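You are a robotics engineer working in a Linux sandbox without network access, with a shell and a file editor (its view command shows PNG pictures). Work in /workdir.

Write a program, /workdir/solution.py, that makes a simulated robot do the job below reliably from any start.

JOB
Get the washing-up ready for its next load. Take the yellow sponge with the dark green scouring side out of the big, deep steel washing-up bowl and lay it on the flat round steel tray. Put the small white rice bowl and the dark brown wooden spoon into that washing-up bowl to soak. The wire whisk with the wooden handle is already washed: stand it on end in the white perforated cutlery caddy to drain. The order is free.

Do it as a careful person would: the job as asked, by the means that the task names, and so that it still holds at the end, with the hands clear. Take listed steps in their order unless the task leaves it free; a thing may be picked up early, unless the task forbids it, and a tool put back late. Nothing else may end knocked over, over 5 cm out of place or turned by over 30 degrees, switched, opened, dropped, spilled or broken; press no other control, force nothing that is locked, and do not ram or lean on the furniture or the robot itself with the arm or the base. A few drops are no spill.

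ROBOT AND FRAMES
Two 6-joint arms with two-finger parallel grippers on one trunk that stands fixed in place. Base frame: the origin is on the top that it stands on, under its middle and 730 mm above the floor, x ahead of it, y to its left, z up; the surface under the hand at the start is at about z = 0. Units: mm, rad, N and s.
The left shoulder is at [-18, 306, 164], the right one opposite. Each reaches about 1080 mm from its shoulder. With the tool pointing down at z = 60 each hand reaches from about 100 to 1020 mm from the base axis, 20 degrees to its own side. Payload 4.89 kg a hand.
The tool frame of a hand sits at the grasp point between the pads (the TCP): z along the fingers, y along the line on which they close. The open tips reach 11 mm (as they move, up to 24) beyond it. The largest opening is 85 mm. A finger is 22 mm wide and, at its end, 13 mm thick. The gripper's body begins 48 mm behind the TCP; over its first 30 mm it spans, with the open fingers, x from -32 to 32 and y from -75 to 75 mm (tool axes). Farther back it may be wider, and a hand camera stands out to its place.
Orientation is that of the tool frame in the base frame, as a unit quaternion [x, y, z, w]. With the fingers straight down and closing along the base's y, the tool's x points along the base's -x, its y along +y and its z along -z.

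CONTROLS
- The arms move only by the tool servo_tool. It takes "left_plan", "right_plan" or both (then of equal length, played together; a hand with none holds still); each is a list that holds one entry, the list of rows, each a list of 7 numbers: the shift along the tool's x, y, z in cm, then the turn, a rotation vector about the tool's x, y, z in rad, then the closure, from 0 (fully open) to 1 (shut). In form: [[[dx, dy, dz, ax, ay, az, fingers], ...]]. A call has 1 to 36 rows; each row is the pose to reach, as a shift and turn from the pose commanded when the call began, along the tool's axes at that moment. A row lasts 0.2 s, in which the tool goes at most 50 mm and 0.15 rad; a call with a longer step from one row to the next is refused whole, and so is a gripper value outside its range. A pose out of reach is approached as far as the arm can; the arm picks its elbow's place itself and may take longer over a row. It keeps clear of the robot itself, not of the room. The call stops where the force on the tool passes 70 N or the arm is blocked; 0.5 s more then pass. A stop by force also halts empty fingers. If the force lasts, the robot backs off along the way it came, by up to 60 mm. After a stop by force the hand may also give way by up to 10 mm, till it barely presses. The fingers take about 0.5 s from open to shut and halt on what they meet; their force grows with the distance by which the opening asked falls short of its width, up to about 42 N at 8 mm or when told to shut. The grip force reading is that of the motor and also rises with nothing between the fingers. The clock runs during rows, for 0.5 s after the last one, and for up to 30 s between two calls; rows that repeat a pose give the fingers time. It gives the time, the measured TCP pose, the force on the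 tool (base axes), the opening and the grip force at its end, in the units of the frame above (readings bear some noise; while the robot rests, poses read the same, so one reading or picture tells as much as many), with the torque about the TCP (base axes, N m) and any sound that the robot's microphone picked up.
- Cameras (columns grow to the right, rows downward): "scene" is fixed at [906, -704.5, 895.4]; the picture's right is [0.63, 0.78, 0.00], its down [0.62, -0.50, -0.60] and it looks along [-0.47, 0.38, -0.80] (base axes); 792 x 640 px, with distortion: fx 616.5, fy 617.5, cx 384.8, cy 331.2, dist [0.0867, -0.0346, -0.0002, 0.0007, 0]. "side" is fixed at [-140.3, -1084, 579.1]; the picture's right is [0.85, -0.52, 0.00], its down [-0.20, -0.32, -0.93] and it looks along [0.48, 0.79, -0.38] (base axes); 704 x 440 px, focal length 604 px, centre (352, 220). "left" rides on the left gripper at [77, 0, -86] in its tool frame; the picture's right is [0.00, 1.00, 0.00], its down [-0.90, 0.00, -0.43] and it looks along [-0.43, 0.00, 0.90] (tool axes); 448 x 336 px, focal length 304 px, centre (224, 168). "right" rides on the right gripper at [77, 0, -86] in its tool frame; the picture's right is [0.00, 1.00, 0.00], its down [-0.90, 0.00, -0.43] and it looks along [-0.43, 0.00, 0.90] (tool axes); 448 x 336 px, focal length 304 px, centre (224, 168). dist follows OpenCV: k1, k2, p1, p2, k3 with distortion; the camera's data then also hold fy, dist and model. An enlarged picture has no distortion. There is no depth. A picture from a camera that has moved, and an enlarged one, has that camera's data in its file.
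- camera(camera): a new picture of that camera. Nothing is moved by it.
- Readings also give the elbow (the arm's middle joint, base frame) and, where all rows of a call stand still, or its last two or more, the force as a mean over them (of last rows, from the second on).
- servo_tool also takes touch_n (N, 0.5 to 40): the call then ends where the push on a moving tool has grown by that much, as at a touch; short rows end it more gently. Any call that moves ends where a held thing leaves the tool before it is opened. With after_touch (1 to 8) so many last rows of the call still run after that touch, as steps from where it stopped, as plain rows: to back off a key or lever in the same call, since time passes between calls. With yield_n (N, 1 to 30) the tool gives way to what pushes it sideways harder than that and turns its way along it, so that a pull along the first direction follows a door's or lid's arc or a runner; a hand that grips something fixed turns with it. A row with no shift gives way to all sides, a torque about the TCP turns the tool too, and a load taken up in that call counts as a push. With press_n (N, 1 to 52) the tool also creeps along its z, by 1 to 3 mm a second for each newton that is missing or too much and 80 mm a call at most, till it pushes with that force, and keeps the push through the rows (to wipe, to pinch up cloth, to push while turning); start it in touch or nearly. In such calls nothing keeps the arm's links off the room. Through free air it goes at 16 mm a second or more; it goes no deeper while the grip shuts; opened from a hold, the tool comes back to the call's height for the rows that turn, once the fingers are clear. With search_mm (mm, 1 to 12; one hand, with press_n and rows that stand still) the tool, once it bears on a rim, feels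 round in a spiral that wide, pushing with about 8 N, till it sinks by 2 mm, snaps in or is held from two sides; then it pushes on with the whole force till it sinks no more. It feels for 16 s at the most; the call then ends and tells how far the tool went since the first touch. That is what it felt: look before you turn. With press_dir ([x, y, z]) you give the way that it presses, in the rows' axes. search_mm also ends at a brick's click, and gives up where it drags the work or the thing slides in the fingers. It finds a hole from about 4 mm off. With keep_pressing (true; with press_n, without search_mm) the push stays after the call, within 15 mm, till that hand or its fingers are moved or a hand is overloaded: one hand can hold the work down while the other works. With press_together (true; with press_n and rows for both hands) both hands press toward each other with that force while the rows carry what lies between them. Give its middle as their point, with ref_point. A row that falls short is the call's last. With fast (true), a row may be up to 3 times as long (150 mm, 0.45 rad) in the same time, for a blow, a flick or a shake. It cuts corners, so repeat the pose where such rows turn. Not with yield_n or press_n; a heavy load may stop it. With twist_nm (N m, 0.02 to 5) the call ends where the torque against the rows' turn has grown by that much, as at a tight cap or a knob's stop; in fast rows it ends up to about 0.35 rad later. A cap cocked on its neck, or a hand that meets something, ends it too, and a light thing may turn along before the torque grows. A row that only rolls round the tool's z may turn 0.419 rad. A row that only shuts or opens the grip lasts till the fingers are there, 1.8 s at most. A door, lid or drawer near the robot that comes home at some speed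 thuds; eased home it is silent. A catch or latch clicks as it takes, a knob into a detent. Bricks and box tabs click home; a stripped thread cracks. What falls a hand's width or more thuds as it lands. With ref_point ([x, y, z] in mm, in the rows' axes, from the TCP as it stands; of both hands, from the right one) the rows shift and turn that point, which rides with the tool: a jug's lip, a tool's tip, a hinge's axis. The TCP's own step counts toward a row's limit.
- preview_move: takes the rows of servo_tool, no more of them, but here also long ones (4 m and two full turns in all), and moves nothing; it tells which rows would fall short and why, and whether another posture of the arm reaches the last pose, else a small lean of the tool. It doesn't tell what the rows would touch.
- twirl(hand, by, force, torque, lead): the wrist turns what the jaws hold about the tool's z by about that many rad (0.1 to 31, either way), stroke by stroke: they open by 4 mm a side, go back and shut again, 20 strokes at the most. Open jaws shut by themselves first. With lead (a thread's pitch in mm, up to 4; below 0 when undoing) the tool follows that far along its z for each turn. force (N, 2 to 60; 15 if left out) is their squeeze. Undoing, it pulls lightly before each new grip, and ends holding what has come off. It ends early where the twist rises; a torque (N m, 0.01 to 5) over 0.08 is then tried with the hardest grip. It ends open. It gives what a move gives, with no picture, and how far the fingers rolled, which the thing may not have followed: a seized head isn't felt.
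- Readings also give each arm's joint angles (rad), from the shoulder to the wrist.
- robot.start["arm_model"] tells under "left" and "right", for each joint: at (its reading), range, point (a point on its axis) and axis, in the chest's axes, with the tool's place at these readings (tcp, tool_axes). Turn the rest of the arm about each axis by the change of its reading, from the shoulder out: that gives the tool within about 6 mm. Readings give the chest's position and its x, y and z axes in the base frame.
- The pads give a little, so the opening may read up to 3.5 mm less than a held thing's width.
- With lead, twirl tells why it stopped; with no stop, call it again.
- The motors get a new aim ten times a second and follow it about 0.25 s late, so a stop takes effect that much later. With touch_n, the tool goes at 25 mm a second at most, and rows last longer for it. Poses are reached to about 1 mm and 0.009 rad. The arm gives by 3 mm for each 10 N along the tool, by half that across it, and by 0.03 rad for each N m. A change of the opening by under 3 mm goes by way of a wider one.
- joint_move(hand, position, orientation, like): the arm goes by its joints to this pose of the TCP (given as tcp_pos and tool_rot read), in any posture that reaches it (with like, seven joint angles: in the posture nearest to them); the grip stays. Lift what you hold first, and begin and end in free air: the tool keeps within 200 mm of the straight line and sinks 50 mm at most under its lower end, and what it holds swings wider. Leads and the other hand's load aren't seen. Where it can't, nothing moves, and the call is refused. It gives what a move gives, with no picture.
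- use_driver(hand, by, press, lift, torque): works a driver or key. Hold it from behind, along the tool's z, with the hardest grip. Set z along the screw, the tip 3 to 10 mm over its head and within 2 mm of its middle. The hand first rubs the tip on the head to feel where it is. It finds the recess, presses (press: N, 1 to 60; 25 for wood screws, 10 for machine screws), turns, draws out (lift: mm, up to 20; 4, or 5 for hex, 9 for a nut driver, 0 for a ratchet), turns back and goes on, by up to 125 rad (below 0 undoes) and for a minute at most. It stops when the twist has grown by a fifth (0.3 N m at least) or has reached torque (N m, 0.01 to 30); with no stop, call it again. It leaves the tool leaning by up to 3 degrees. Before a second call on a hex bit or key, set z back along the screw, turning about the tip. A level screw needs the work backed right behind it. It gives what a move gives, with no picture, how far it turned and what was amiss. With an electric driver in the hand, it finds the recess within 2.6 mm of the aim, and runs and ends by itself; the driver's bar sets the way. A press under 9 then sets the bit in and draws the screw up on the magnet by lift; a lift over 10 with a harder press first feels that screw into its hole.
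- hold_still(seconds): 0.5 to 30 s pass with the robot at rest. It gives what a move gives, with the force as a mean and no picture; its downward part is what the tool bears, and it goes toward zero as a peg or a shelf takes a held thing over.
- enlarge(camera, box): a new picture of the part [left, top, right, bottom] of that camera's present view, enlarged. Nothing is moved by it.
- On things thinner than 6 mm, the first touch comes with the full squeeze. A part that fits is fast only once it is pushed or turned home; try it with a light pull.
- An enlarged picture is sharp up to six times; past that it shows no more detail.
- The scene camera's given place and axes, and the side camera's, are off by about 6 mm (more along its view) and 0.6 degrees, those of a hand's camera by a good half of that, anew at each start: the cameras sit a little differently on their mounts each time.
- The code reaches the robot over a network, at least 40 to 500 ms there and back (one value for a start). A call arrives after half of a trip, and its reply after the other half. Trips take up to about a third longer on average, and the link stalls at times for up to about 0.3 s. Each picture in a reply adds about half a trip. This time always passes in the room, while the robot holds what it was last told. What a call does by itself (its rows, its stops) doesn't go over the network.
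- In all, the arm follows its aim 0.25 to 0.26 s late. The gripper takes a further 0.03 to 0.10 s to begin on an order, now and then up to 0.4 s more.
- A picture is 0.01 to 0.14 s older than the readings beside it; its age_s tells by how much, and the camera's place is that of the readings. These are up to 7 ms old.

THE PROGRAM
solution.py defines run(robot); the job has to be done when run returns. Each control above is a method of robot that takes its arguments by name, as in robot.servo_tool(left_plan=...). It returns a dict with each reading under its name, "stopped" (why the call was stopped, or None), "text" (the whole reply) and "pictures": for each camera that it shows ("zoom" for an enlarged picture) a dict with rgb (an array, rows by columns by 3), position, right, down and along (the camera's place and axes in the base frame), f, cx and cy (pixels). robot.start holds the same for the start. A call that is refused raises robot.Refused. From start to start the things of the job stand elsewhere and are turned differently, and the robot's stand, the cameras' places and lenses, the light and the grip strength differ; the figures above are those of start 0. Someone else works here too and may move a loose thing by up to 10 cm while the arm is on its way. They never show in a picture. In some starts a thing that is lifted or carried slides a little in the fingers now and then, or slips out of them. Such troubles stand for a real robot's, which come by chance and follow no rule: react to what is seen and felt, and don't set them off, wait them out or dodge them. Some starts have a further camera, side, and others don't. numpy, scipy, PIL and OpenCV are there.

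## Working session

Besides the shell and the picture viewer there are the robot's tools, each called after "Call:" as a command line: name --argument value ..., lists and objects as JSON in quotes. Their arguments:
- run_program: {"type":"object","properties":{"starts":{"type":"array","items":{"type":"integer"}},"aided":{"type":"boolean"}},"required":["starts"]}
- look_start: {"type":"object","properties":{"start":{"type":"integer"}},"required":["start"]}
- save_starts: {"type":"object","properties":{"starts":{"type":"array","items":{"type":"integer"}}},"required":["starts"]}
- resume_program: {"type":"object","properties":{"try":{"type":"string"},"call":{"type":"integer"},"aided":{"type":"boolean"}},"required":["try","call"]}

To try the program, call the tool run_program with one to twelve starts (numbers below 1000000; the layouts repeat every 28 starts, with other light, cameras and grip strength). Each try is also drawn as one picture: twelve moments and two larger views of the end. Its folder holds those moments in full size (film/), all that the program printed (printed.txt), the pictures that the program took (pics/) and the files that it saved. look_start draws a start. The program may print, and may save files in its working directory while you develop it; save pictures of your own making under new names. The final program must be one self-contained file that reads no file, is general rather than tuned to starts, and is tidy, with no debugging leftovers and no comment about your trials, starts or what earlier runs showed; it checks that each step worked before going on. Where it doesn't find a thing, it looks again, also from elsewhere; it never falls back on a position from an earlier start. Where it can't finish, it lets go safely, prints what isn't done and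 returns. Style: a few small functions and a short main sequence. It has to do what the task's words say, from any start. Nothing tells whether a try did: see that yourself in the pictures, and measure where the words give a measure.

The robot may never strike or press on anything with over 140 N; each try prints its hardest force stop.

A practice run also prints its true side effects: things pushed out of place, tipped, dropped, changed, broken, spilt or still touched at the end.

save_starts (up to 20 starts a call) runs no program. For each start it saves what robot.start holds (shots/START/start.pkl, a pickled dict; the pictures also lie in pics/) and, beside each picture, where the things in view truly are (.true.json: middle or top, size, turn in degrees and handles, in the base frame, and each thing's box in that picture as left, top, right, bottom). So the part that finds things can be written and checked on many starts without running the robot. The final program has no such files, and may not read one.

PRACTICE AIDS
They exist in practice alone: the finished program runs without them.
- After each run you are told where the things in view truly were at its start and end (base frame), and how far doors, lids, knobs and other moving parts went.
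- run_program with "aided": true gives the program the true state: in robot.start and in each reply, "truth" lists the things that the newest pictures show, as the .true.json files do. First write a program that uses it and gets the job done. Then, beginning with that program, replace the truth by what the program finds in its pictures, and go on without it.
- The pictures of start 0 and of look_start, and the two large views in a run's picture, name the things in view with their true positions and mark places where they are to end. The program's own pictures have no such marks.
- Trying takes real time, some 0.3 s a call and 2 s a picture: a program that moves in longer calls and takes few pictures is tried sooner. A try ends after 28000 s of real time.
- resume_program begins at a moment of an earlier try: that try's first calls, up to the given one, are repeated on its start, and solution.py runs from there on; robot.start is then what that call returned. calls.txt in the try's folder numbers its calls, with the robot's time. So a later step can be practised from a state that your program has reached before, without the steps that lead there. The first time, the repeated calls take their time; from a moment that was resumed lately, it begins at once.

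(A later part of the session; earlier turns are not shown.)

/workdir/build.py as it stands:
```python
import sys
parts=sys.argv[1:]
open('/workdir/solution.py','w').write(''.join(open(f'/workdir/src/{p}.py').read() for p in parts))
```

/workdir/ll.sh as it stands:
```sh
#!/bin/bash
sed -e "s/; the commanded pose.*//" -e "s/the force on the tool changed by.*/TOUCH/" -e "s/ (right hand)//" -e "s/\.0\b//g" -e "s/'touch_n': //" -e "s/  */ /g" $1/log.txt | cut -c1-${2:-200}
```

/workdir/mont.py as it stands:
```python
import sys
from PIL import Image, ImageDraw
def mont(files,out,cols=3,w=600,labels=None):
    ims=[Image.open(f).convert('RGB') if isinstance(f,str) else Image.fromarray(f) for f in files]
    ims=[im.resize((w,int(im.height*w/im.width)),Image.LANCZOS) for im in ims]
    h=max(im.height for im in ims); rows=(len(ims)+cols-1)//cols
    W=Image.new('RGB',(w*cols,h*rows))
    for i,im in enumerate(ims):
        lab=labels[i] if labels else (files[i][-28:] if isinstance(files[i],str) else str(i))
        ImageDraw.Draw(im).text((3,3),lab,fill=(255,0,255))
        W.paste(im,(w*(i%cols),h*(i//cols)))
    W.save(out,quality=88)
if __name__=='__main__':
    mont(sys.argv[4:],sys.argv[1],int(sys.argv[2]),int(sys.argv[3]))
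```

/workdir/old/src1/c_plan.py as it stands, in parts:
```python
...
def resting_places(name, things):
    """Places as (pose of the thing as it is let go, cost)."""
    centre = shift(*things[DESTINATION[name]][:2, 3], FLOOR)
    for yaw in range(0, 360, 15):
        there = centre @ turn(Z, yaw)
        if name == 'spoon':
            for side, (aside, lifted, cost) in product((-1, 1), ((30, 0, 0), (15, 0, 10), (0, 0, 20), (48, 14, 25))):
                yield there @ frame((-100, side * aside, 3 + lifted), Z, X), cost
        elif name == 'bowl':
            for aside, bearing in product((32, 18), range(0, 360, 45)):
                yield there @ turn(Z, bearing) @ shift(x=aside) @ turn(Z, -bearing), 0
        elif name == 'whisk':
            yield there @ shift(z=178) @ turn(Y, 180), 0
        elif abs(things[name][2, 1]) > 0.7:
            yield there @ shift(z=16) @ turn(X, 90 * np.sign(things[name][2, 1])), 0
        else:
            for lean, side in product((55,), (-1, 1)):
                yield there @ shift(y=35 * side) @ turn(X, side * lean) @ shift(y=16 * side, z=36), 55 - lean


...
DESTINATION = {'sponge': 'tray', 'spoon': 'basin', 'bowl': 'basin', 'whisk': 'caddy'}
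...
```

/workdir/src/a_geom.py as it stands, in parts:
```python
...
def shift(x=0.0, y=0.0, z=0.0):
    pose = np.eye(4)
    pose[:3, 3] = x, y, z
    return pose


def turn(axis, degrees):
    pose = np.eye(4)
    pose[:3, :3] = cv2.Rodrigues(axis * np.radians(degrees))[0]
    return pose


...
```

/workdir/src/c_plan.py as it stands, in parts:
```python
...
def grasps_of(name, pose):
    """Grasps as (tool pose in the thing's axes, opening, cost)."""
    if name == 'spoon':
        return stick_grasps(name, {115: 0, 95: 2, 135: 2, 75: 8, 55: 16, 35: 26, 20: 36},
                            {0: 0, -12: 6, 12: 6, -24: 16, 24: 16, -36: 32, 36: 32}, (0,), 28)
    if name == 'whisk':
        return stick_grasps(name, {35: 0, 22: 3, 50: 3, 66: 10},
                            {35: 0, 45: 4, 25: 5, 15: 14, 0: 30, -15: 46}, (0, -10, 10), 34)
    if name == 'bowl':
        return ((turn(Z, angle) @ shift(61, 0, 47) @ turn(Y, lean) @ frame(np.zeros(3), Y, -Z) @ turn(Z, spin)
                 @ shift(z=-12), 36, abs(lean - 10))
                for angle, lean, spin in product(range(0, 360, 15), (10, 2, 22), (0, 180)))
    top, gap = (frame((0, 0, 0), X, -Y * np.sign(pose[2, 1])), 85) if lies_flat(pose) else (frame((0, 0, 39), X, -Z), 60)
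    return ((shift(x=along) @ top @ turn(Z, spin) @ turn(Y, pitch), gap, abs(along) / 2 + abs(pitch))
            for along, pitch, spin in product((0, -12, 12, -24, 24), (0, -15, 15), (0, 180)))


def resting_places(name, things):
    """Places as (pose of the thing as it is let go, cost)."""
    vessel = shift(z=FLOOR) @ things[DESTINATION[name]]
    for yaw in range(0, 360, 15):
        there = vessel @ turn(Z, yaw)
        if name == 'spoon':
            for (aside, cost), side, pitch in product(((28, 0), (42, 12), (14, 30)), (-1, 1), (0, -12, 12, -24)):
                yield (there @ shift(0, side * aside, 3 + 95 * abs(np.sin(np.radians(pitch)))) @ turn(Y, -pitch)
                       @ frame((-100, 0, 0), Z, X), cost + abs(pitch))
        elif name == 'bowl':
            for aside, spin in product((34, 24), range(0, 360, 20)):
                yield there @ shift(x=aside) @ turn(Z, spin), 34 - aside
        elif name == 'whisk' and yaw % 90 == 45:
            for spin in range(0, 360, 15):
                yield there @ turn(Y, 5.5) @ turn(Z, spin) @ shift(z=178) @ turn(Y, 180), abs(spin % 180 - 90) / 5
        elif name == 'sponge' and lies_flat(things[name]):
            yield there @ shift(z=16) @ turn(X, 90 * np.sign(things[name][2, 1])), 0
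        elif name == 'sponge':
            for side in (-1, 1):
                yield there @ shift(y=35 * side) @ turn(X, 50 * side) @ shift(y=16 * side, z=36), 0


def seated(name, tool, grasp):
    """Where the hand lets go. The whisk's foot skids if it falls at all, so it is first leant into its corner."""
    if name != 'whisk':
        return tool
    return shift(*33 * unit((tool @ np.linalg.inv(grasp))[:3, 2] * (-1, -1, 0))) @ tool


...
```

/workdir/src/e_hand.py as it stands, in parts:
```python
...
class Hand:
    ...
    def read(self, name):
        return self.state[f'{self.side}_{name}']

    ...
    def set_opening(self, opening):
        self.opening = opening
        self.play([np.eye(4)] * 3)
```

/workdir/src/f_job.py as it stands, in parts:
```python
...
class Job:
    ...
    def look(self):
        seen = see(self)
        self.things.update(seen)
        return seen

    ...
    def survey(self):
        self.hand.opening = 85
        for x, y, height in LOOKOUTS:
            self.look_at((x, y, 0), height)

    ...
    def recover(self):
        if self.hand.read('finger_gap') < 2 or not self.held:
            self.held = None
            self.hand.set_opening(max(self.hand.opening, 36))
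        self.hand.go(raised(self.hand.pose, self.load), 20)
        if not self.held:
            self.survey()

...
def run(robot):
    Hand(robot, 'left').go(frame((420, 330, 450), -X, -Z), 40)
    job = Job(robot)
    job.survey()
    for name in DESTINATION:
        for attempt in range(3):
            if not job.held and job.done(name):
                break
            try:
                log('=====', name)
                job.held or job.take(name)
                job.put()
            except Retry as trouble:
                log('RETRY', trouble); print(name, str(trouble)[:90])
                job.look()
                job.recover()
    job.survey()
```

```bash
cd /workdir && python3 mont.py /tmp/m.png 3 600 runs/014_start5/pics/{045,048,051,056,058,061,063,066,071}_right.png && cat runs/014_start8/calls.txt | head -5; ./ll.sh runs/014_start9 150 | grep -B8 -A3 "left the tool" | head -30;  ./ll.sh runs/014_start20 150 | grep -B6 -A1 "left the tool" | head -12;  ./ll.sh runs/014_start8 150 | grep -B6 -A1 "left the tool" | head -24
```

```text
1 3.0 s servo_tool
2 6.3 s servo_tool
3 9.5 s servo_tool
4 9.6 s camera
5 15.6 s servo_tool
 172.8 10 [198.3, -136.5, 190.8] F [-0.3, 0.3, -0.5] gap 36.3 0 
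 look ['basin', 'tray', 'caddy', 'bowl', 'spoon', 'whisk', 'sponge']
 176.7 16 {4} [197.4, -134.9, 113] F [0.2, 0, -0.2] gap 36.3 0 
 look ['basin', 'tray', 'caddy', 'bowl', 'spoon', 'whisk', 'sponge']
 179.7 11 {4} [199.5, -134, 60.1] F [0.7, 0.6, 0.7] gap 36.3 0.1 
 181.2 3 [199, -134.1, 61.8] F [-1.8, 0.1, 6.6] gap 7.3 35.7 
 HELD bowl centre in tool [ -1. -55. 43.]
 look ['basin', 'tray', 'caddy', 'spoon', 'whisk', 'sponge']
 183.5 9 [195.9, -137.9, 189.1] F [-0.5, 0.2, -1.1] gap 0.1 29.4 stopped in row 8: the held thing left the tool; the comma 
RETRY the arm did not arrive (stopped in row 8: the held thing left the tool
 HELD bowl centre in tool [ -0. 22. 157.]
 look ['basin', 'tray', 'caddy', 'spoon', 'whisk', 'sponge']
 185 3 [195.8, -137.9, 188.9] F [-0.4, 0, 0] gap 36 0 
 look ['tray', 'caddy', 'bowl', 'spoon', 'whisk', 'sponge']
 154.5 10 {4} [225, -83.8, 30.8] F [0.7, 0.2, 0.2] gap 27.9 0 
 156.8 11 {3} [224.9, -84.9, 23.8] F [-0.2, 0.2, 0.3] gap 27.9 0.1 stopped in row 9: TOUCH
 158.6 3 [224.8, -84.5, 24.3] F [0.2, -0.2, 3] gap 9.9 30.7 
 HELD spoon centre in tool [-4. 0. 20.] yaw -91 tilt 0 expected yaw -91 tilt 0 centre [-5. 0. 22.]
 look ['tray', 'caddy', 'bowl', 'whisk', 'sponge']
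 161.1 10 [225.8, -84.4, 166.4] F [0.4, -0.2, 0.2] gap 0.1 23.9 stopped in row 9: the held thing left the tool; the comma 
RETRY the arm did not arrive (stopped in row 9: the held thing left the tool
 HELD spoon centre in tool [ 5. 34. 162.] yaw -98 tilt 0 expected yaw -91 tilt 0 centre [-5. 0. 22.]
 87.4 3 [503.2, 12.6, 26.6] F [-0.6, 1.1, 2.2] gap 17.6 40.1 
 HELD whisk centre in tool [-48. -2. 42.] yaw -117 tilt 0 expected yaw -117 tilt 0 centre [-48. -0. 41.]
 look ['basin', 'tray', 'caddy', 'bowl', 'spoon', 'sponge']
 90.2 10 [502.8, 12.3, 189.9] F [0.1, -0.6, -0.8] gap 17.6 39.7 
 HELD whisk centre in tool [-48. -1. 42.] yaw -117 tilt 0 expected yaw -117 tilt 0 centre [-48. -0. 41.]
 look ['basin', 'tray', 'caddy', 'bowl', 'spoon', 'sponge']
 92.8 22 [483, -100.5, 246.7] F [0.1, -0.5, 0.2] gap 0.1 31.7 stopped in row 9: the held thing left the tool; the comma 
RETRY the arm did not arrive (stopped in row 9: the held thing left the tool
 HELD whisk centre in tool [ 32. 33. 240.] yaw -123 tilt 45 expected yaw -87 tilt 13 centre [-48. -0. 41.]
--
 208.2 3 [349.1, -52.4, 24.4] F [-1.4, -0.5, 2.4] gap 9.9 39.6 
 HELD spoon centre in tool [-5. -0. 20.] yaw -89 tilt 0 expected yaw -89 tilt 0 centre [-5. -0. 22.]
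 look ['basin', 'tray', 'caddy', 'bowl', 'whisk', 'sponge']
 211 10 [349.7, -52.3, 199.1] F [0.3, -0.5, 0.3] gap 9.9 39.9 
 HELD spoon centre in tool [-5. 0. 21.] yaw -89 tilt 0 expected yaw -89 tilt 0 centre [-5. -0. 22.]
 look ['basin', 'tray', 'caddy', 'bowl', 'whisk', 'sponge']
 214.5 18 [544.2, -249.6, 218.3] F [-0.3, 0.5, -0.1] gap 0 31.7 stopped in row 13: the held thing left the tool; the comm ['heard: thud']
RETRY the arm did not arrive (stopped in row 13: the held thing left the tool
 HELD spoon centre in tool [-53. -21. 208.] yaw -179 tilt 179 expected yaw -151 tilt 16 centre [-5. 0. 22.]
```

View /tmp/m.png

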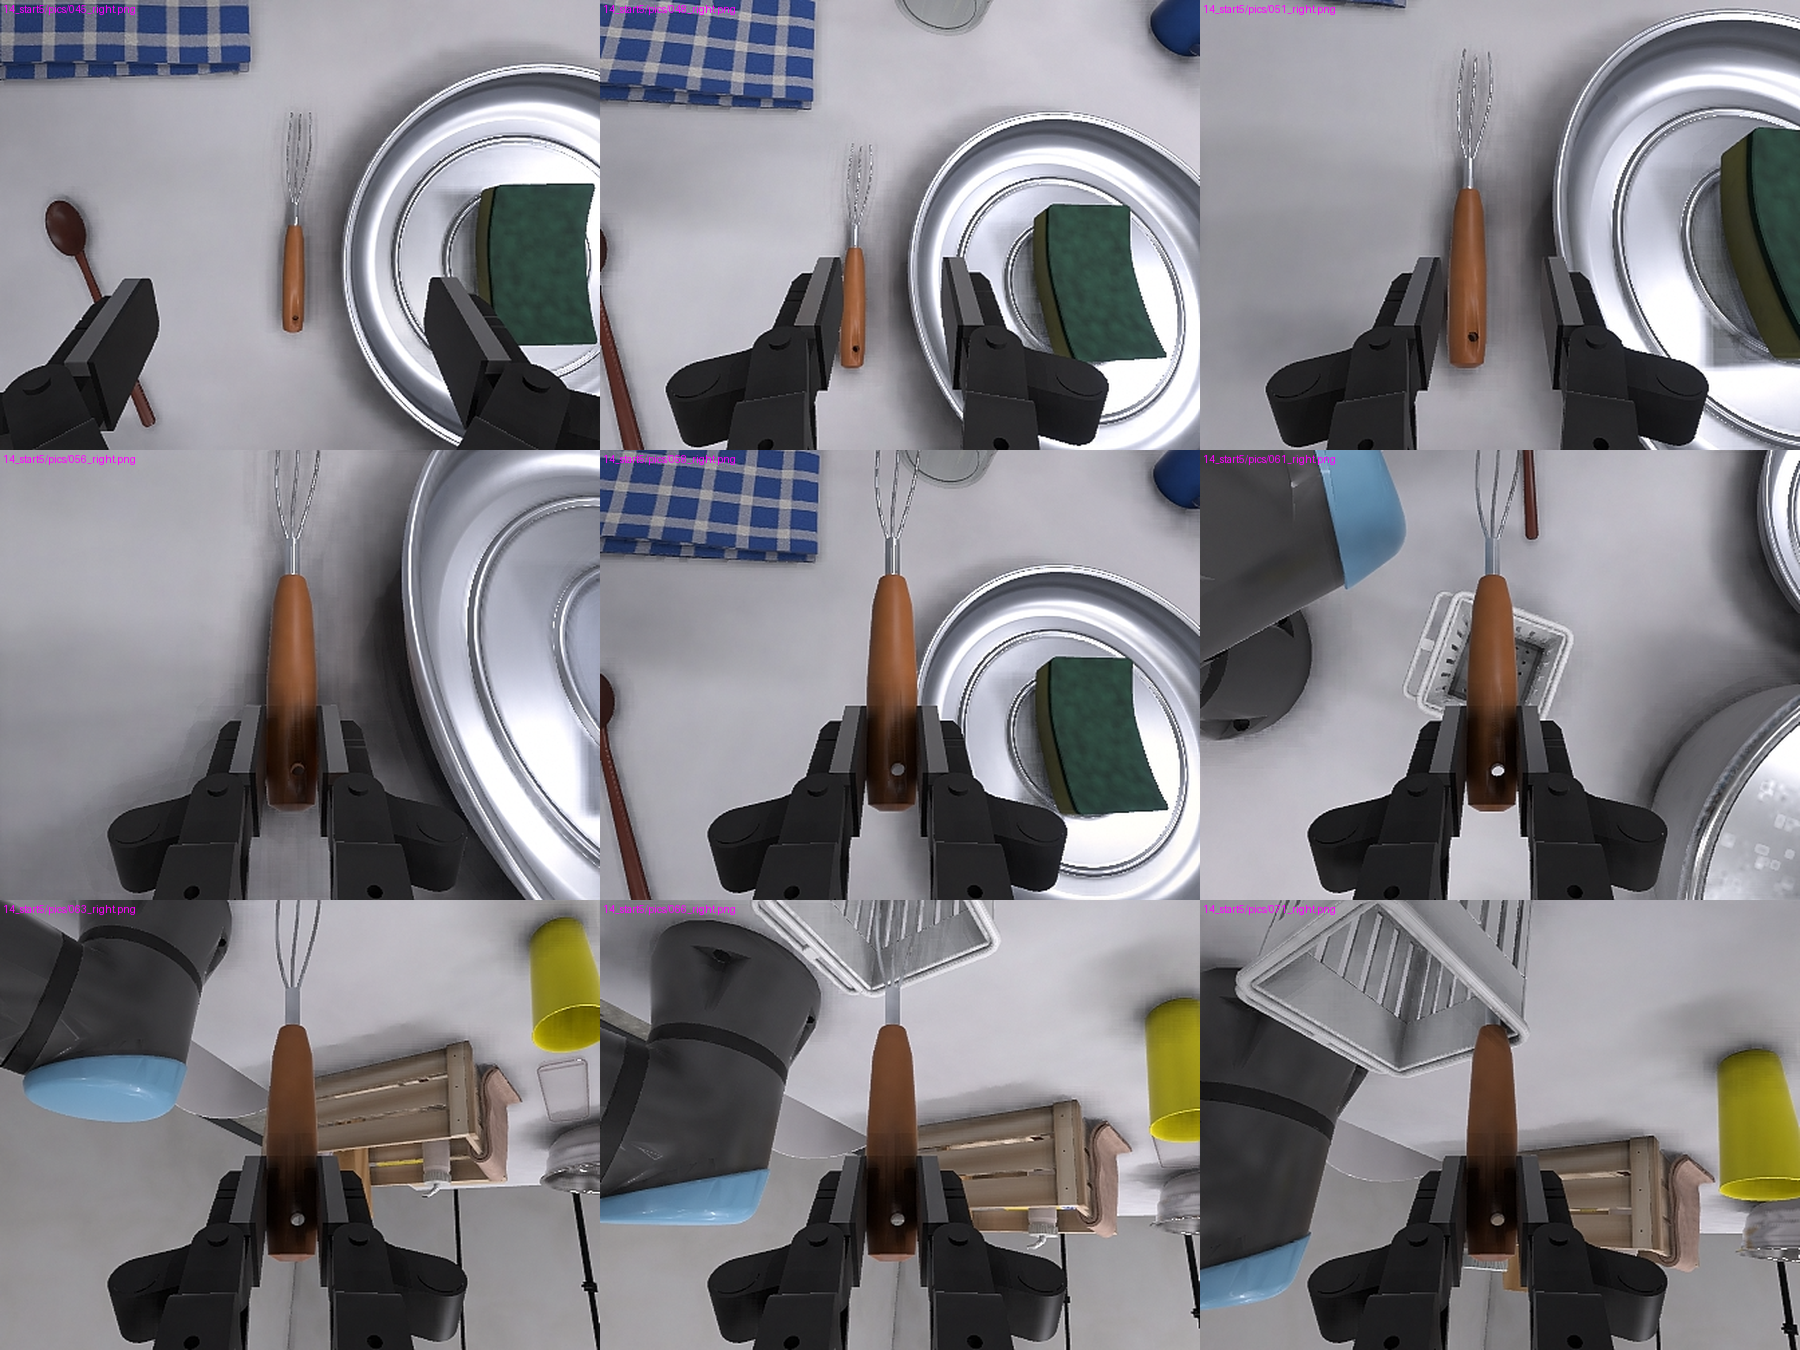

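```bash
cd /workdir
cp -r src old/src2
python3 - <<'E'
import re
p='src/c_plan.py'; s=open(p).read()
s=s.replace("""{35: 0, 22: 3, 50: 3, 66: 10},
                            {35: 0, 45: 4, 25: 5, 15: 14, 0: 30, -15: 46}, (0, -10, 10), 34)""","""{140: 0, 130: 3, 152: 3},
                            {-35: 0, -45: 4, -25: 5, -15: 14, 0: 30}, (0,), 36)""")
s=s.replace("""        elif name == 'whisk' and yaw % 90 == 45:
            for spin in range(0, 360, 15):
                yield there @ turn(Y, 5.5) @ turn(Z, spin) @ shift(z=178) @ turn(Y, 180), abs(spin % 180 - 90) / 5
""","""        elif name == 'whisk':
            yield there, 0
""")
s=s.replace("    if name != 'whisk':\n        return tool\n    return shift(*33","    if name != 'xwhisk':\n        return tool\n    return shift(*33")
open(p,'w').write(s)
p='src/f_job.py'; s=open(p).read()
s=s.replace("for name in DESTINATION:\n        for attempt","for name in ['whisk']:\n        for attempt").replace("job.recover()\n    job.survey()","job.recover()\n    job.hand.set_opening(85); job.robot.hold_still(seconds=5); job.look()")
open(p,'w').write(s)
E
python3 build.py a_geom b_arm c_plan e_hand f_job shim_truth; cat plantest.py | head -30; python3 plantest.py 0 1 2 3 4 5 6 7 8 9 2>&1 | cut -c1-220
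```

```text
import sys,time,numpy as np
from dev import truth
exec(''.join(open(f'/workdir/src/{f}.py').read() for f in ('a_geom','b_arm','c_plan')))
def things_of(d):
    t={}
    def c(n): return np.array(d[n].get('centre',d[n].get('top')),float)
    t['basin']=shift(*(c('steel washing bowl_top')[:2]+[0,20]))
    t['tray']=shift(*c('round steel tray_top')[:2])
    if 'cutlery caddy_top' in d: t['caddy']=shift(*c('cutlery caddy_top')[:2])@turn(Z,d['cutlery caddy_top']['yaw'])
    else: t['caddy']=shift(*c('cutlery caddy')[:2])@turn(Z,d['cutlery caddy']['yaw'])@shift(-5)
    t['bowl']=shift(*c('rice bowl')[:2])
    for k,n,L,z in (('spoon','wooden eating spoon',200,3),('whisk','wire egg whisk',178,8.5)):
        a=np.radians(d[n]['yaw']);u=np.array([np.cos(a),np.sin(a),0])
        t[k]=frame(np.r_[c(n)[:2],z]-u*L/2,Z,u)
    t['sponge']=shift(*c('scouring sponge')[:2],40)
    return t
def clutter_free(d,poses,gap,load):
    best=(999,'')
    b=np.vstack([load,hand_balls(gap)]); P=placed(poses,b[:,:3])
    for n,t in d.items():
        if any(k in n for k in('washing','tray','caddy','rice','spoon','whisk','scouring')) or 'centre' not in t or 'size' not in t: continue
        T=shift(*t['centre'])@turn(Z,t['yaw']); q=np.abs((P-T[:3,3])@T[:3,:3])-np.array(t['size'])/2
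        if t['size'][2]<15: continue
        best=min(best,(int((length(np.maximum(q,0))-b[:,3]).min()),n))
    return best
def test(t,d=None):
    out=[]; todo=list(DESTINATION)
    while todo:
        t0=time.time()
        for name in todo:
0 sponge c14 t0 f28|t50 f20 r15 0s ; whisk c15 t35 f27|t55 f27 r28 0s ; spoon c70 t24 f37|t12 f17 r11 1s ; bowl c49 t10 f50|t10 f12 r29 2s d52
1 sponge c14 t0 f23|t50 f27 r19 0s ; whisk c33 t25 f12|t65 f14 r34 0s ; spoon c54 t0 f38|t12 f18 r16 1s ; bowl c47 t10 f50|t10 f12 r16 1s d52
2 sponge c16 t0 f23|t50 f27 r18 0s ; whisk c15 t35 f28|t55 f22 r30 0s ; spoon c44 t0 f38|t24 f24 r14 1s ; bowl c47 t10 f46|t10 f12 r18 1s d51
3 sponge c16 t0 f23|t50 f26 r18 0s ; whisk c11 t35 f33|t55 f21 r31 0s(-32, 'measuring jug') ; spoon c67 t24 f28|t12 f17 r13 1s ; bowl c48 t10 f27|t10 f12 r32 2s d51
4 sponge c13 t0 f23|t50 f22 r22 0s ; whisk c11 t35 f33|t55 f22 r22 0s ; bowl c36 t10 f41|t10 f12 r21 2s ; NONE ['spoon']
5 sponge c14 t0 f23|t50 f27 r19 0s ; whisk c18 t35 f19|t55 f37 r33 0s ; spoon c43 t0 f38|t24 f24 r14 1s ; bowl c48 t10 f19|t10 f12 r30 1s d51
6 sponge c12 t0 f23|t50 f27 r22 0s ; whisk c10 t35 f27|t55 f21 r21 0s ; spoon c46 t0 f24|t24 f24 r14 1s ; bowl c49 t10 f63|t10 f12 r17 1s d52
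7 sponge c14 t0 f23|t50 f27 r19 0s ; whisk c51 t0 f26|t90 f21 r24 0s ; spoon c42 t0 f38|t24 f15 r11 1s ; bowl c50 t10 f20|t10 f12 r37 1s d51
8 sponge c17 t0 f23|t50 f22 r18 0s ; whisk c21 t35 f17|t55 f18 r22 0s ; spoon c44 t0 f38|t24 f24 r17 1s ; bowl c46 t10 f52|t10 f12 r17 1s d51
9 sponge c14 t0 f23|t50 f27 r19 0s ; whisk c30 t15 f16|t75 f27 r22 0s ; spoon c44 t0 f19|t24 f24 r14 1s ; bowl c48 t10 f67|t10 f12 r16 2s d52
```

Call:
run_program --starts '[1,2,5,6,9,12]' --aided true

```text
start 1: the program ran to its end; ended at 73 s after 38 calls; force stops 0; side effects: none; picture: runs/015_start1/film.png
truly, at the start (base frame, mm): scouring sponge middle [645.0, -421.0, 41.0]; round steel tray top [585.0, -100.0, 3.0], turned -90.0 degrees; rice bowl middle [130.0, -232.0, 31.0], turned -177.0 degrees; steel washing bowl top [595.0, -427.0, 3.0], turned -90.0 degrees; wooden eating spoon middle [253.0, -43.0, 4.0], turned -132.0 degrees; wire egg whisk middle [380.0, -129.0, 9.0], turned 90.0 degrees; cutlery caddy top [326.0, -461.0, 2.0], turned 69.0 degrees; plastic cup middle [400.0, -650.0, 56.0], turned -90.0 degrees; chopping board middle [515.0, -893.0, 160.0], turned 0.0 degrees; cutlery caddy middle [328.0, -456.0, 54.0], turned 68.0 degrees; chopping board middle [525.0, -893.0, 160.0], turned 0.0 degrees; round steel tray middle [585.0, -100.0, 20.0], turned -90.0 degrees; steel washing bowl middle [595.0, -407.0, 69.0], turned -90.0 degrees; lid middle [595.0, 355.0, 282.0], turned 90.0 degrees
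truly, at the end (base frame, mm): scouring sponge middle [645.0, -421.0, 41.0]; round steel tray top [585.0, -100.0, 3.0], turned -90.0 degrees; rice bowl middle [130.0, -232.0, 31.0], turned -177.0 degrees; steel washing bowl top [595.0, -427.0, 3.0], turned -90.0 degrees; wooden eating spoon middle [253.0, -43.0, 4.0], turned -132.0 degrees; wire egg whisk middle [325.0, -462.0, 92.0], turned 167.0 degrees; cutlery caddy top [326.0, -461.0, 2.0], turned 69.0 degrees; cutlery caddy middle [328.0, -456.0, 54.0], turned 68.0 degrees; lid middle [595.0, 355.0, 282.0], turned 90.0 degrees; steel washing bowl middle [595.0, -407.0, 69.0], turned -90.0 degrees; plastic cup middle [400.0, -650.0, 56.0], turned -90.0 degrees; olive oil bottle middle [595.0, 355.0, 144.0], turned 90.0 degrees; spray bottle trigger middle [198.0, 542.0, 225.0], turned to -0.0 degrees (shut 0.0, open 20.0); measuring jug middle [500.0, 220.0, 73.0], turned 60.0 degrees; round steel tray middle [585.0, -100.0, 20.0], turned -90.0 degrees
truly, parts that move: spray bottle trigger turns from 0 (shut) to 20 (open) degrees: -0 at the start, -0 to -0 on the way, -0 at the end

start 2: the program ran to its end; ended at 80 s after 38 calls; force stops 0; side effects: none; picture: runs/015_start2/film.png
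truly, at the start (base frame, mm): scouring sponge middle [645.0, -421.0, 41.0]; round steel tray top [585.0, -100.0, 3.0], turned -90.0 degrees; rice bowl middle [100.0, -242.0, 31.0], turned -72.0 degrees; steel washing bowl top [595.0, -427.0, 3.0], turned -90.0 degrees; wooden eating spoon middle [300.0, -130.0, 4.0], turned -90.0 degrees; wire egg whisk middle [366.0, -67.0, 9.0], turned 95.0 degrees; cutlery caddy top [365.0, -339.0, 2.0], turned 77.0 degrees; steel washing bowl middle [595.0, -407.0, 69.0], turned -90.0 degrees; plastic cup middle [400.0, -650.0, 56.0], turned -90.0 degrees; cutlery caddy middle [366.0, -334.0, 54.0], turned 76.0 degrees; measuring jug middle [500.0, 220.0, 73.0], turned 60.0 degrees; round steel tray middle [585.0, -100.0, 20.0], turned -90.0 degrees
truly, at the end (base frame, mm): scouring sponge middle [645.0, -421.0, 41.0]; round steel tray top [585.0, -100.0, 3.0], turned -90.0 degrees; rice bowl middle [100.0, -242.0, 31.0], turned -72.0 degrees; wooden eating spoon middle [300.0, -130.0, 4.0], turned -90.0 degrees; wire egg whisk middle [361.0, -326.0, 82.0], turned 87.0 degrees; cutlery caddy top [364.0, -345.0, 2.0], turned 77.0 degrees; cutlery caddy middle [365.0, -340.0, 54.0], turned 76.0 degrees; steel washing bowl middle [595.0, -407.0, 69.0], turned -90.0 degrees; round steel tray middle [585.0, -100.0, 20.0], turned -90.0 degrees; olive oil bottle middle [595.0, 355.0, 144.0], turned 90.0 degrees; plastic cup middle [400.0, -650.0, 56.0], turned -90.0 degrees; measuring jug middle [500.0, 220.0, 73.0], turned 60.0 degrees

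start 5: the program ran to its end; ended at 76 s after 38 calls; force stops 0; side effects: none; picture: runs/015_start5/film.png
truly, at the start (base frame, mm): scouring sponge middle [645.0, -421.0, 41.0]; round steel tray top [585.0, -100.0, 3.0], turned -90.0 degrees; rice bowl middle [40.0, -192.0, 31.0], turned 89.0 degrees; steel washing bowl top [595.0, -427.0, 3.0], turned -90.0 degrees; wooden eating spoon middle [244.0, -141.0, 4.0], turned 112.0 degrees; wire egg whisk middle [404.0, -67.0, 9.0], turned 88.0 degrees; cutlery caddy top [291.0, -355.0, 2.0], turned -179.0 degrees; cutlery caddy middle [286.0, -355.0, 54.0], turned 180.0 degrees; round steel tray middle [585.0, -100.0, 20.0], turned -90.0 degrees; plastic cup middle [400.0, -650.0, 56.0], turned -90.0 degrees
truly, at the end (base frame, mm): scouring sponge middle [645.0, -421.0, 41.0]; round steel tray top [585.0, -100.0, 3.0], turned -90.0 degrees; rice bowl middle [40.0, -192.0, 31.0], turned 89.0 degrees; steel washing bowl top [595.0, -427.0, 3.0], turned -90.0 degrees; wooden eating spoon middle [244.0, -141.0, 4.0], turned 112.0 degrees; wire egg whisk middle [288.0, -357.0, 92.0], turned 142.0 degrees; cutlery caddy top [291.0, -355.0, 2.0], turned -179.0 degrees; cutlery caddy middle [286.0, -355.0, 54.0], turned 180.0 degrees; steel washing bowl middle [595.0, -407.0, 69.0], turned -90.0 degrees; plastic cup middle [400.0, -650.0, 56.0], turned -90.0 degrees; olive oil bottle middle [595.0, 355.0, 144.0], turned 90.0 degrees; round steel tray middle [585.0, -100.0, 20.0], turned -90.0 degrees; measuring jug middle [500.0, 220.0, 73.0], turned 60.0 degrees

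start 6: the program ran to its end; ended at 82 s after 38 calls; force stops 0; side effects: none; picture: runs/015_start6/film.png
truly, at the start (base frame, mm): scouring sponge middle [645.0, -521.0, 41.0]; round steel tray top [585.0, -200.0, 3.0], turned -90.0 degrees; rice bowl middle [132.0, -210.0, 31.0], turned 57.0 degrees; steel washing bowl top [595.0, -527.0, 3.0], turned -90.0 degrees; wooden eating spoon middle [300.0, -230.0, 4.0], turned -90.0 degrees; wire egg whisk middle [388.0, -246.0, 9.0], turned -90.0 degrees; cutlery caddy top [248.0, -518.0, 2.0], turned -9.0 degrees; lid middle [595.0, 255.0, 282.0], turned 90.0 degrees; measuring jug middle [500.0, 120.0, 73.0], turned 60.0 degrees; plastic cup middle [400.0, -750.0, 56.0], turned -90.0 degrees; steel washing bowl middle [595.0, -507.0, 69.0], turned -90.0 degrees; cutlery caddy middle [253.0, -519.0, 54.0], turned -10.0 degrees; olive oil bottle middle [595.0, 255.0, 144.0], turned 90.0 degrees; round steel tray middle [585.0, -200.0, 20.0], turned -90.0 degrees
truly, at the end (base frame, mm): scouring sponge middle [645.0, -521.0, 41.0]; round steel tray top [585.0, -200.0, 3.0], turned -90.0 degrees; rice bowl middle [132.0, -210.0, 31.0], turned 57.0 degrees; steel washing bowl top [595.0, -527.0, 3.0], turned -90.0 degrees; wooden eating spoon middle [300.0, -230.0, 4.0], turned -90.0 degrees; wire egg whisk middle [247.0, -519.0, 92.0], turned 39.0 degrees; cutlery caddy top [248.0, -518.0, 2.0], turned -9.0 degrees; cutlery caddy middle [253.0, -519.0, 54.0], turned -10.0 degrees; lid middle [595.0, 255.0, 282.0], turned 90.0 degrees; plastic cup middle [400.0, -750.0, 56.0], turned -90.0 degrees; steel washing bowl middle [595.0, -507.0, 69.0], turned -90.0 degrees; spray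 bottle trigger middle [198.0, 442.0, 225.0], turned to -0.0 degrees (shut 0.0, open 20.0); olive oil bottle middle [595.0, 255.0, 144.0], turned 90.0 degrees; spray bottle middle [230.0, 460.0, 135.0], turned 30.0 degrees; kitchen scale middle [460.0, 380.0, 9.0], turned 90.0 degrees; measuring jug middle [500.0, 120.0, 73.0], turned 60.0 degrees
truly, parts that move: spray bottle trigger turns from 0 (shut) to 20 (open) degrees: -0 at the start, -0 to -0 on the way, -0 at the end

start 9: the program ran to its end; ended at 71 s after 38 calls; force stops 0; side effects: none; picture: runs/015_start9/film.png
truly, at the start (base frame, mm): scouring sponge middle [645.0, -421.0, 41.0]; round steel tray top [585.0, -100.0, 3.0], turned -90.0 degrees; rice bowl middle [144.0, -167.0, 31.0], turned -39.0 degrees; steel washing bowl top [595.0, -427.0, 3.0], turned -90.0 degrees; wooden eating spoon middle [300.0, -130.0, 4.0], turned -90.0 degrees; wire egg whisk middle [289.0, 24.0, 9.0], turned 179.0 degrees; cutlery caddy top [288.0, -349.0, 2.0], turned 105.0 degrees; lid middle [595.0, 355.0, 282.0], turned 90.0 degrees; cutlery caddy middle [287.0, -344.0, 54.0], turned 104.0 degrees; measuring jug middle [500.0, 220.0, 73.0], turned 60.0 degrees; round steel tray middle [585.0, -100.0, 20.0], turned -90.0 degrees; plastic cup middle [400.0, -650.0, 56.0], turned -90.0 degrees
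truly, at the end (base frame, mm): scouring sponge middle [645.0, -421.0, 41.0]; round steel tray top [585.0, -100.0, 3.0], turned -90.0 degrees; rice bowl middle [144.0, -167.0, 31.0], turned -39.0 degrees; steel washing bowl top [595.0, -427.0, 3.0], turned -90.0 degrees; wooden eating spoon middle [300.0, -130.0, 4.0], turned -90.0 degrees; wire egg whisk middle [305.0, -320.0, 87.0], turned 56.0 degrees; cutlery caddy top [288.0, -349.0, 2.0], turned 105.0 degrees; cutlery caddy middle [287.0, -344.0, 54.0], turned 104.0 degrees; lid middle [595.0, 355.0, 282.0], turned 90.0 degrees; steel washing bowl middle [595.0, -407.0, 69.0], turned -90.0 degrees; round steel tray middle [585.0, -100.0, 20.0], turned -90.0 degrees; olive oil bottle middle [595.0, 355.0, 144.0], turned 90.0 degrees; spray bottle trigger middle [198.0, 542.0, 225.0], turned to -0.0 degrees (shut 0.0, open 20.0); plastic cup middle [400.0, -650.0, 56.0], turned -90.0 degrees; measuring jug middle [500.0, 220.0, 73.0], turned 60.0 degrees
truly, parts that move: spray bottle trigger turns from 0 (shut) to 20 (open) degrees: -0 at the start, -0 to -0 on the way, -0 at the end

start 12: the program ran to its end; ended at 73 s after 43 calls; force stops 0; side effects: none; picture: runs/015_start12/film.png
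truly, at the start (base frame, mm): scouring sponge middle [645.0, -421.0, 41.0]; round steel tray top [585.0, -100.0, 3.0], turned -90.0 degrees; rice bowl middle [-24.0, -172.0, 31.0], turned 45.0 degrees; steel washing bowl top [595.0, -427.0, 3.0], turned -90.0 degrees; wooden eating spoon middle [300.0, -130.0, 4.0], turned -90.0 degrees; wire egg whisk middle [403.0, -67.0, 9.0], turned -85.0 degrees; cutlery caddy top [335.0, -294.0, 2.0], turned 178.0 degrees; round steel tray middle [585.0, -100.0, 20.0], turned -90.0 degrees; cutlery caddy middle [330.0, -294.0, 54.0], turned 177.0 degrees; steel washing bowl middle [595.0, -407.0, 69.0], turned -90.0 degrees; measuring jug middle [500.0, 220.0, 73.0], turned 60.0 degrees; lid middle [595.0, 355.0, 282.0], turned 90.0 degrees; plastic cup middle [400.0, -650.0, 56.0], turned -90.0 degrees
truly, at the end (base frame, mm): scouring sponge middle [645.0, -421.0, 41.0]; round steel tray top [585.0, -100.0, 3.0], turned -90.0 degrees; rice bowl middle [-24.0, -172.0, 31.0], turned 45.0 degrees; wooden eating spoon middle [300.0, -130.0, 4.0], turned -90.0 degrees; wire egg whisk middle [403.0, -67.0, 9.0], turned -85.0 degrees; cutlery caddy top [335.0, -294.0, 2.0], turned 178.0 degrees; lid middle [595.0, 355.0, 282.0], turned 90.0 degrees; olive oil bottle middle [595.0, 355.0, 144.0], turned 90.0 degrees; spray bottle trigger middle [198.0, 542.0, 225.0], turned to -0.0 degrees (shut 0.0, open 20.0); measuring jug middle [500.0, 220.0, 73.0], turned 60.0 degrees; cutlery caddy middle [330.0, -294.0, 54.0], turned 177.0 degrees
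truly, parts that move: spray bottle trigger turns from 0 (shut) to 20 (open) degrees: -0 at the start, -0 to -0 on the way, -0 at the end
whisk no room to grasp the whisk
whisk no room to grasp the whisk
whisk no room to grasp the whisk
```

```bash
cd /workdir && for s in 1 2 9; do echo --- $s; ./ll.sh runs/015_start$s 150 | sed -n '/===== whisk/,$p' | grep -v look | tail -n +4; done; python3 mont.py /tmp/m.png 4 448 $(ls runs/015_start1/pics/*right.png | tail -9 | head -8) $(ls runs/015_start9/pics/*right.png | tail -9 | head -8)
```

```text
--- 1
 26.3 22 {4} [380.1, -70.1, 79.6] F [-0.5, -0.5, 0.5] gap 36.2 0 
 29 10 {4} [379.8, -70.4, 30.4] F [0.3, -0.2, -0.1] gap 36.2 0.1 
 30.9 10 {3} [380.3, -71.4, 25.6] F [-0.6, -0.3, 0.6] gap 36.2 0 stopped in row 6: TOUCH
 32.4 3 [380.9, -71.3, 26.7] F [1.8, -0.7, 3.2] gap 19 29.8 
 HELD whisk centre in tool [45. 1. 40.] yaw 90 tilt 0 expected yaw 90 tilt 0 centre [46. 0. 39.]
 35.1 10 [381, -69.3, 190] F [0.2, -0.7, -0.4] gap 18.7 29.9 
 HELD whisk centre in tool [45. 1. 41.] yaw 90 tilt 0 expected yaw 90 tilt 0 centre [46. 0. 39.]
 38.8 15 [351.4, -446.5, 190.7] F [-0.1, -0.2, -0.7] gap 18.7 29.8 
 HELD whisk centre in tool [45. 1. 41.] yaw 30 tilt 1 expected yaw 30 tilt 1 centre [46. 0. 39.]
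 42.5 15 [323.8, -448.8, 245] F [0.1, 0.6, -0.6] gap 18.7 30.2 
 46.1 15 [331.2, -446.1, 314.5] F [0.4, 0.2, 0.3] gap 18.7 30.3 
 HELD whisk centre in tool [44. 0. 41.] yaw -78 tilt 90 expected yaw -80 tilt 90 centre [46. -0. 39.]
 50.5 19 {4} [332.2, -445.7, 220.4] F [-0.3, 0.3, 0] gap 18.7 29.5 
 HELD whisk centre in tool [45. 0. 40.] yaw -61 tilt 90 expected yaw -80 tilt 90 centre [46. -0. 39.]
 53.6 12 {4} [332.3, -447.2, 161.7] F [-1.1, 1, -0.1] gap 18.7 29.7 
 54.4 1 {4} [331.9, -445.2, 162.6] F [-0.3, -0.6, -0.2] gap 18.7 29.9 
 57.1 14 {2} [332.1, -445.5, 149.9] F [1.2, -0.2, 0.6] gap 18.7 30 stopped in row 11: TOUCH
 HELD whisk centre in tool [45. 0. 40.] yaw -27 tilt 90 expected yaw 93 tilt 90 centre [46. 0. 39.]
 58.6 3 [331.8, -444.6, 149.8] F [0.9, -0.3, -0.3] gap 36.1 0.1 
 60.3 6 [347.2, -408.4, 169.1] F [0.6, -0.3, -0.3] gap 36.1 0.2 
 61.7 4 [344.5, -408, 220.7] F [0, 0.3, 0] gap 36.1 0.1 
 66.1 16 [363.9, -415, 203.9] F [1.3, -0.3, -0.1] gap 85 0.1 
 MOVED whisk [ 380. -129. 9.] -> {'centre': [325, -462, 92], 'yaw': 167, 'tilt': 90, 'foot_top_z': [3, 181]}
 67.4 3 [363.8, -415, 204] F [0.2, 0.5, 0] gap 85 0 
--- 2
 29.1 23 {4} [358.2, -5.8, 77.3] F [-0.5, 0.4, -0.1] gap 35.6 0.2 
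 32.2 10 {4} [361.2, -7.8, 30.5] F [0.5, 0.3, 0.5] gap 35.6 0.1 
 34.4 11 {3} [360, -7.1, 25.3] F [-0.6, 0.1, 0.1] gap 35.6 0 stopped in row 7: TOUCH
 35.9 3 [360.3, -7, 26.2] F [1, 0, 3.1] gap 18.8 19.7 
 HELD whisk centre in tool [39. 0. 49.] yaw 95 tilt 0 expected yaw 95 tilt 0 centre [41. 0. 47.]
 39 10 [362.8, -9.6, 188.2] F [0.4, -0.3, -0.6] gap 18.8 19.4 
 HELD whisk centre in tool [35. -1. 53.] yaw 96 tilt 6 expected yaw 95 tilt 0 centre [41. -0. 47.]
 42.5 12 [384.1, -312.2, 211.1] F [0.3, 0.7, -0.5] gap 18.8 19.9 
 HELD whisk centre in tool [34. -2. 55.] yaw 53 tilt 19 expected yaw 50 tilt 9 centre [41. 0. 47.]
 46.6 15 [366.3, -324.6, 259.2] F [0.6, -0.1, 0.1] gap 18.8 20.2 
 50.1 14 [364.4, -324.9, 316.8] F [-0.2, -0.2, -0.7] gap 18.8 19.4 
 HELD whisk centre in tool [34. -1. 56.] yaw 79 tilt 101 expected yaw -34 tilt 90 centre [41. 0. 47.]
 55 19 {4} [364.1, -323.4, 223.3] F [0, -0.3, -0.6] gap 18.3 20 
 HELD whisk centre in tool [32. -2. 56.] yaw 79 tilt 103 expected yaw 6 tilt 90 centre [41. -0. 47.]
 MOVED caddy [ 366. -334. 54.] -> {'centre': [365, -340, 54], 'yaw': 76, 'tilt': 0, 'foot_top_z': [0, 107]}
 58.4 12 {4} [364.6, -323.9, 163.9] F [0.8, -0.4, 0.1] gap 18.3 20 
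 59.4 1 {4} [364.1, -322.9, 164] F [0.5, -0.1, -0.7] gap 18.3 20.1 
 62.4 14 {2} [366, -323.5, 149.9] F [-1, -0.1, 0.1] gap 18.3 19.8 stopped in row 12: TOUCH
 HELD whisk centre in tool [33. -2. 56.] yaw 80 tilt 103 expected yaw 120 tilt 90 centre [41. 0. 47.]
 64.3 3 [366, -323.5, 149.9] F [0.9, -0.1, -0.6] gap 36.2 0 
 66.3 6 [364.2, -286.5, 175.2] F [0.2, 0.3, -0.7] gap 36.2 0.1 
 67.7 3 [363, -285.8, 197.8] F [0.3, 0, 0.3] gap 36.2 0.1 
 71.9 15 [403.7, -300.2, 206.1] F [-0.4, -0.6, 0.8] gap 84.8 0.2 
 MOVED whisk [366. -67. 9.] -> {'centre': [361, -326, 82], 'yaw': 87, 'tilt': 121, 'foot_top_z': [1, 163]}
 73.5 3 [403.6, -300.2, 206] F [-1.2, 0.4, 0.4] gap 84.8 0.1 
--- 9
 23.8 13 [233.7, 25.1, 188.7] F [-0.4, -0.1, 0.3] gap 35.8 0.1 
 28.9 22 {4} [233.8, 25.5, 79.4] F [-0.7, -0.2, -0.1] gap 35.8 0 
 31.9 10 {4} [233.6, 24.6, 31] F [0.5, -0.3, -1] gap 35.8 0.1 
 34 11 {3} [234, 25.1, 25.2] F [-0.3, 0, 1] gap 35.8 0.1 stopped in row 8: TOUCH
 35.4 3 [234, 24.1, 26.2] F [-1.6, -1.2, 3.1] gap 19.1 35.7 
 HELD whisk centre in tool [-49. 1. 31.] yaw -180 tilt 0 expected yaw 179 tilt 0 centre [-49. 0. 30.]
 38.1 10 [233.4, 24.8, 188.7] F [0.9, -0.5, -0.7] gap 19.1 35.9 
 HELD whisk centre in tool [-48. 0. 31.] yaw -180 tilt 0 expected yaw 179 tilt 0 centre [-49. 0. 30.]
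 41.8 15 [317, -332.4, 275.7] F [-0.4, -0.9, -0.7] gap 19.1 35.9 
 HELD whisk centre in tool [-49. 1. 31.] yaw -148 tilt 40 expected yaw -150 tilt 41 centre [-49. -0. 30.]
 45.2 13 [299.3, -338.2, 312.5] F [-0.4, -0.6, -0.8] gap 18.4 36.1 
 HELD whisk centre in tool [-49. -0. 31.] yaw 22 tilt 92 expected yaw 124 tilt 90 centre [-49. 0. 30.]
 49.9 20 {4} [299.6, -336.7, 217] F [0, 0.3, 0.1] gap 6.9 35.3 
 HELD whisk centre in tool [-54. -0. 23.] yaw 50 tilt 91 expected yaw 102 tilt 90 centre [-49. 0. 30.]
 53.2 12 {4} [299.8, -337.7, 159.2] F [-0.7, -0.6, 0.1] gap 6.9 36 
 54 1 {4} [299.8, -337.7, 159.1] F [-0.6, -0.2, 0] gap 6.9 34.7 
 56.2 14 {2} [299.7, -337.1, 150.3] F [0.6, -0.6, 0.3] gap 6.9 35.1 stopped in row 8: TOUCH
 HELD whisk centre in tool [-54. 0. 23.] yaw 48 tilt 90 expected yaw 117 tilt 90 centre [-49. 0. 30.]
 57.7 3 [299.7, -337.1, 150.3] F [0.4, -0.7, 0.5] gap 35.5 0.1 
 59.5 6 [329.5, -306.4, 162.5] F [-0.5, 0.9, 0.1] gap 35.5 0 
 60.9 4 [329.6, -306.4, 204] F [-0.6, 0, 0.3] gap 35.5 0 
 63.5 8 [390.4, -290.3, 185] F [-0.9, 0.1, 0.3] gap 85 0.1 
 MOVED whisk [289. 24. 9.] -> {'centre': [305, -320, 87], 'yaw': 56, 'tilt': 94, 'foot_top_z': [2, 172]}
 64.9 3 [390.3, -290.3, 185] F [-0.2, -0.4, -0.5] gap 85 0 
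```

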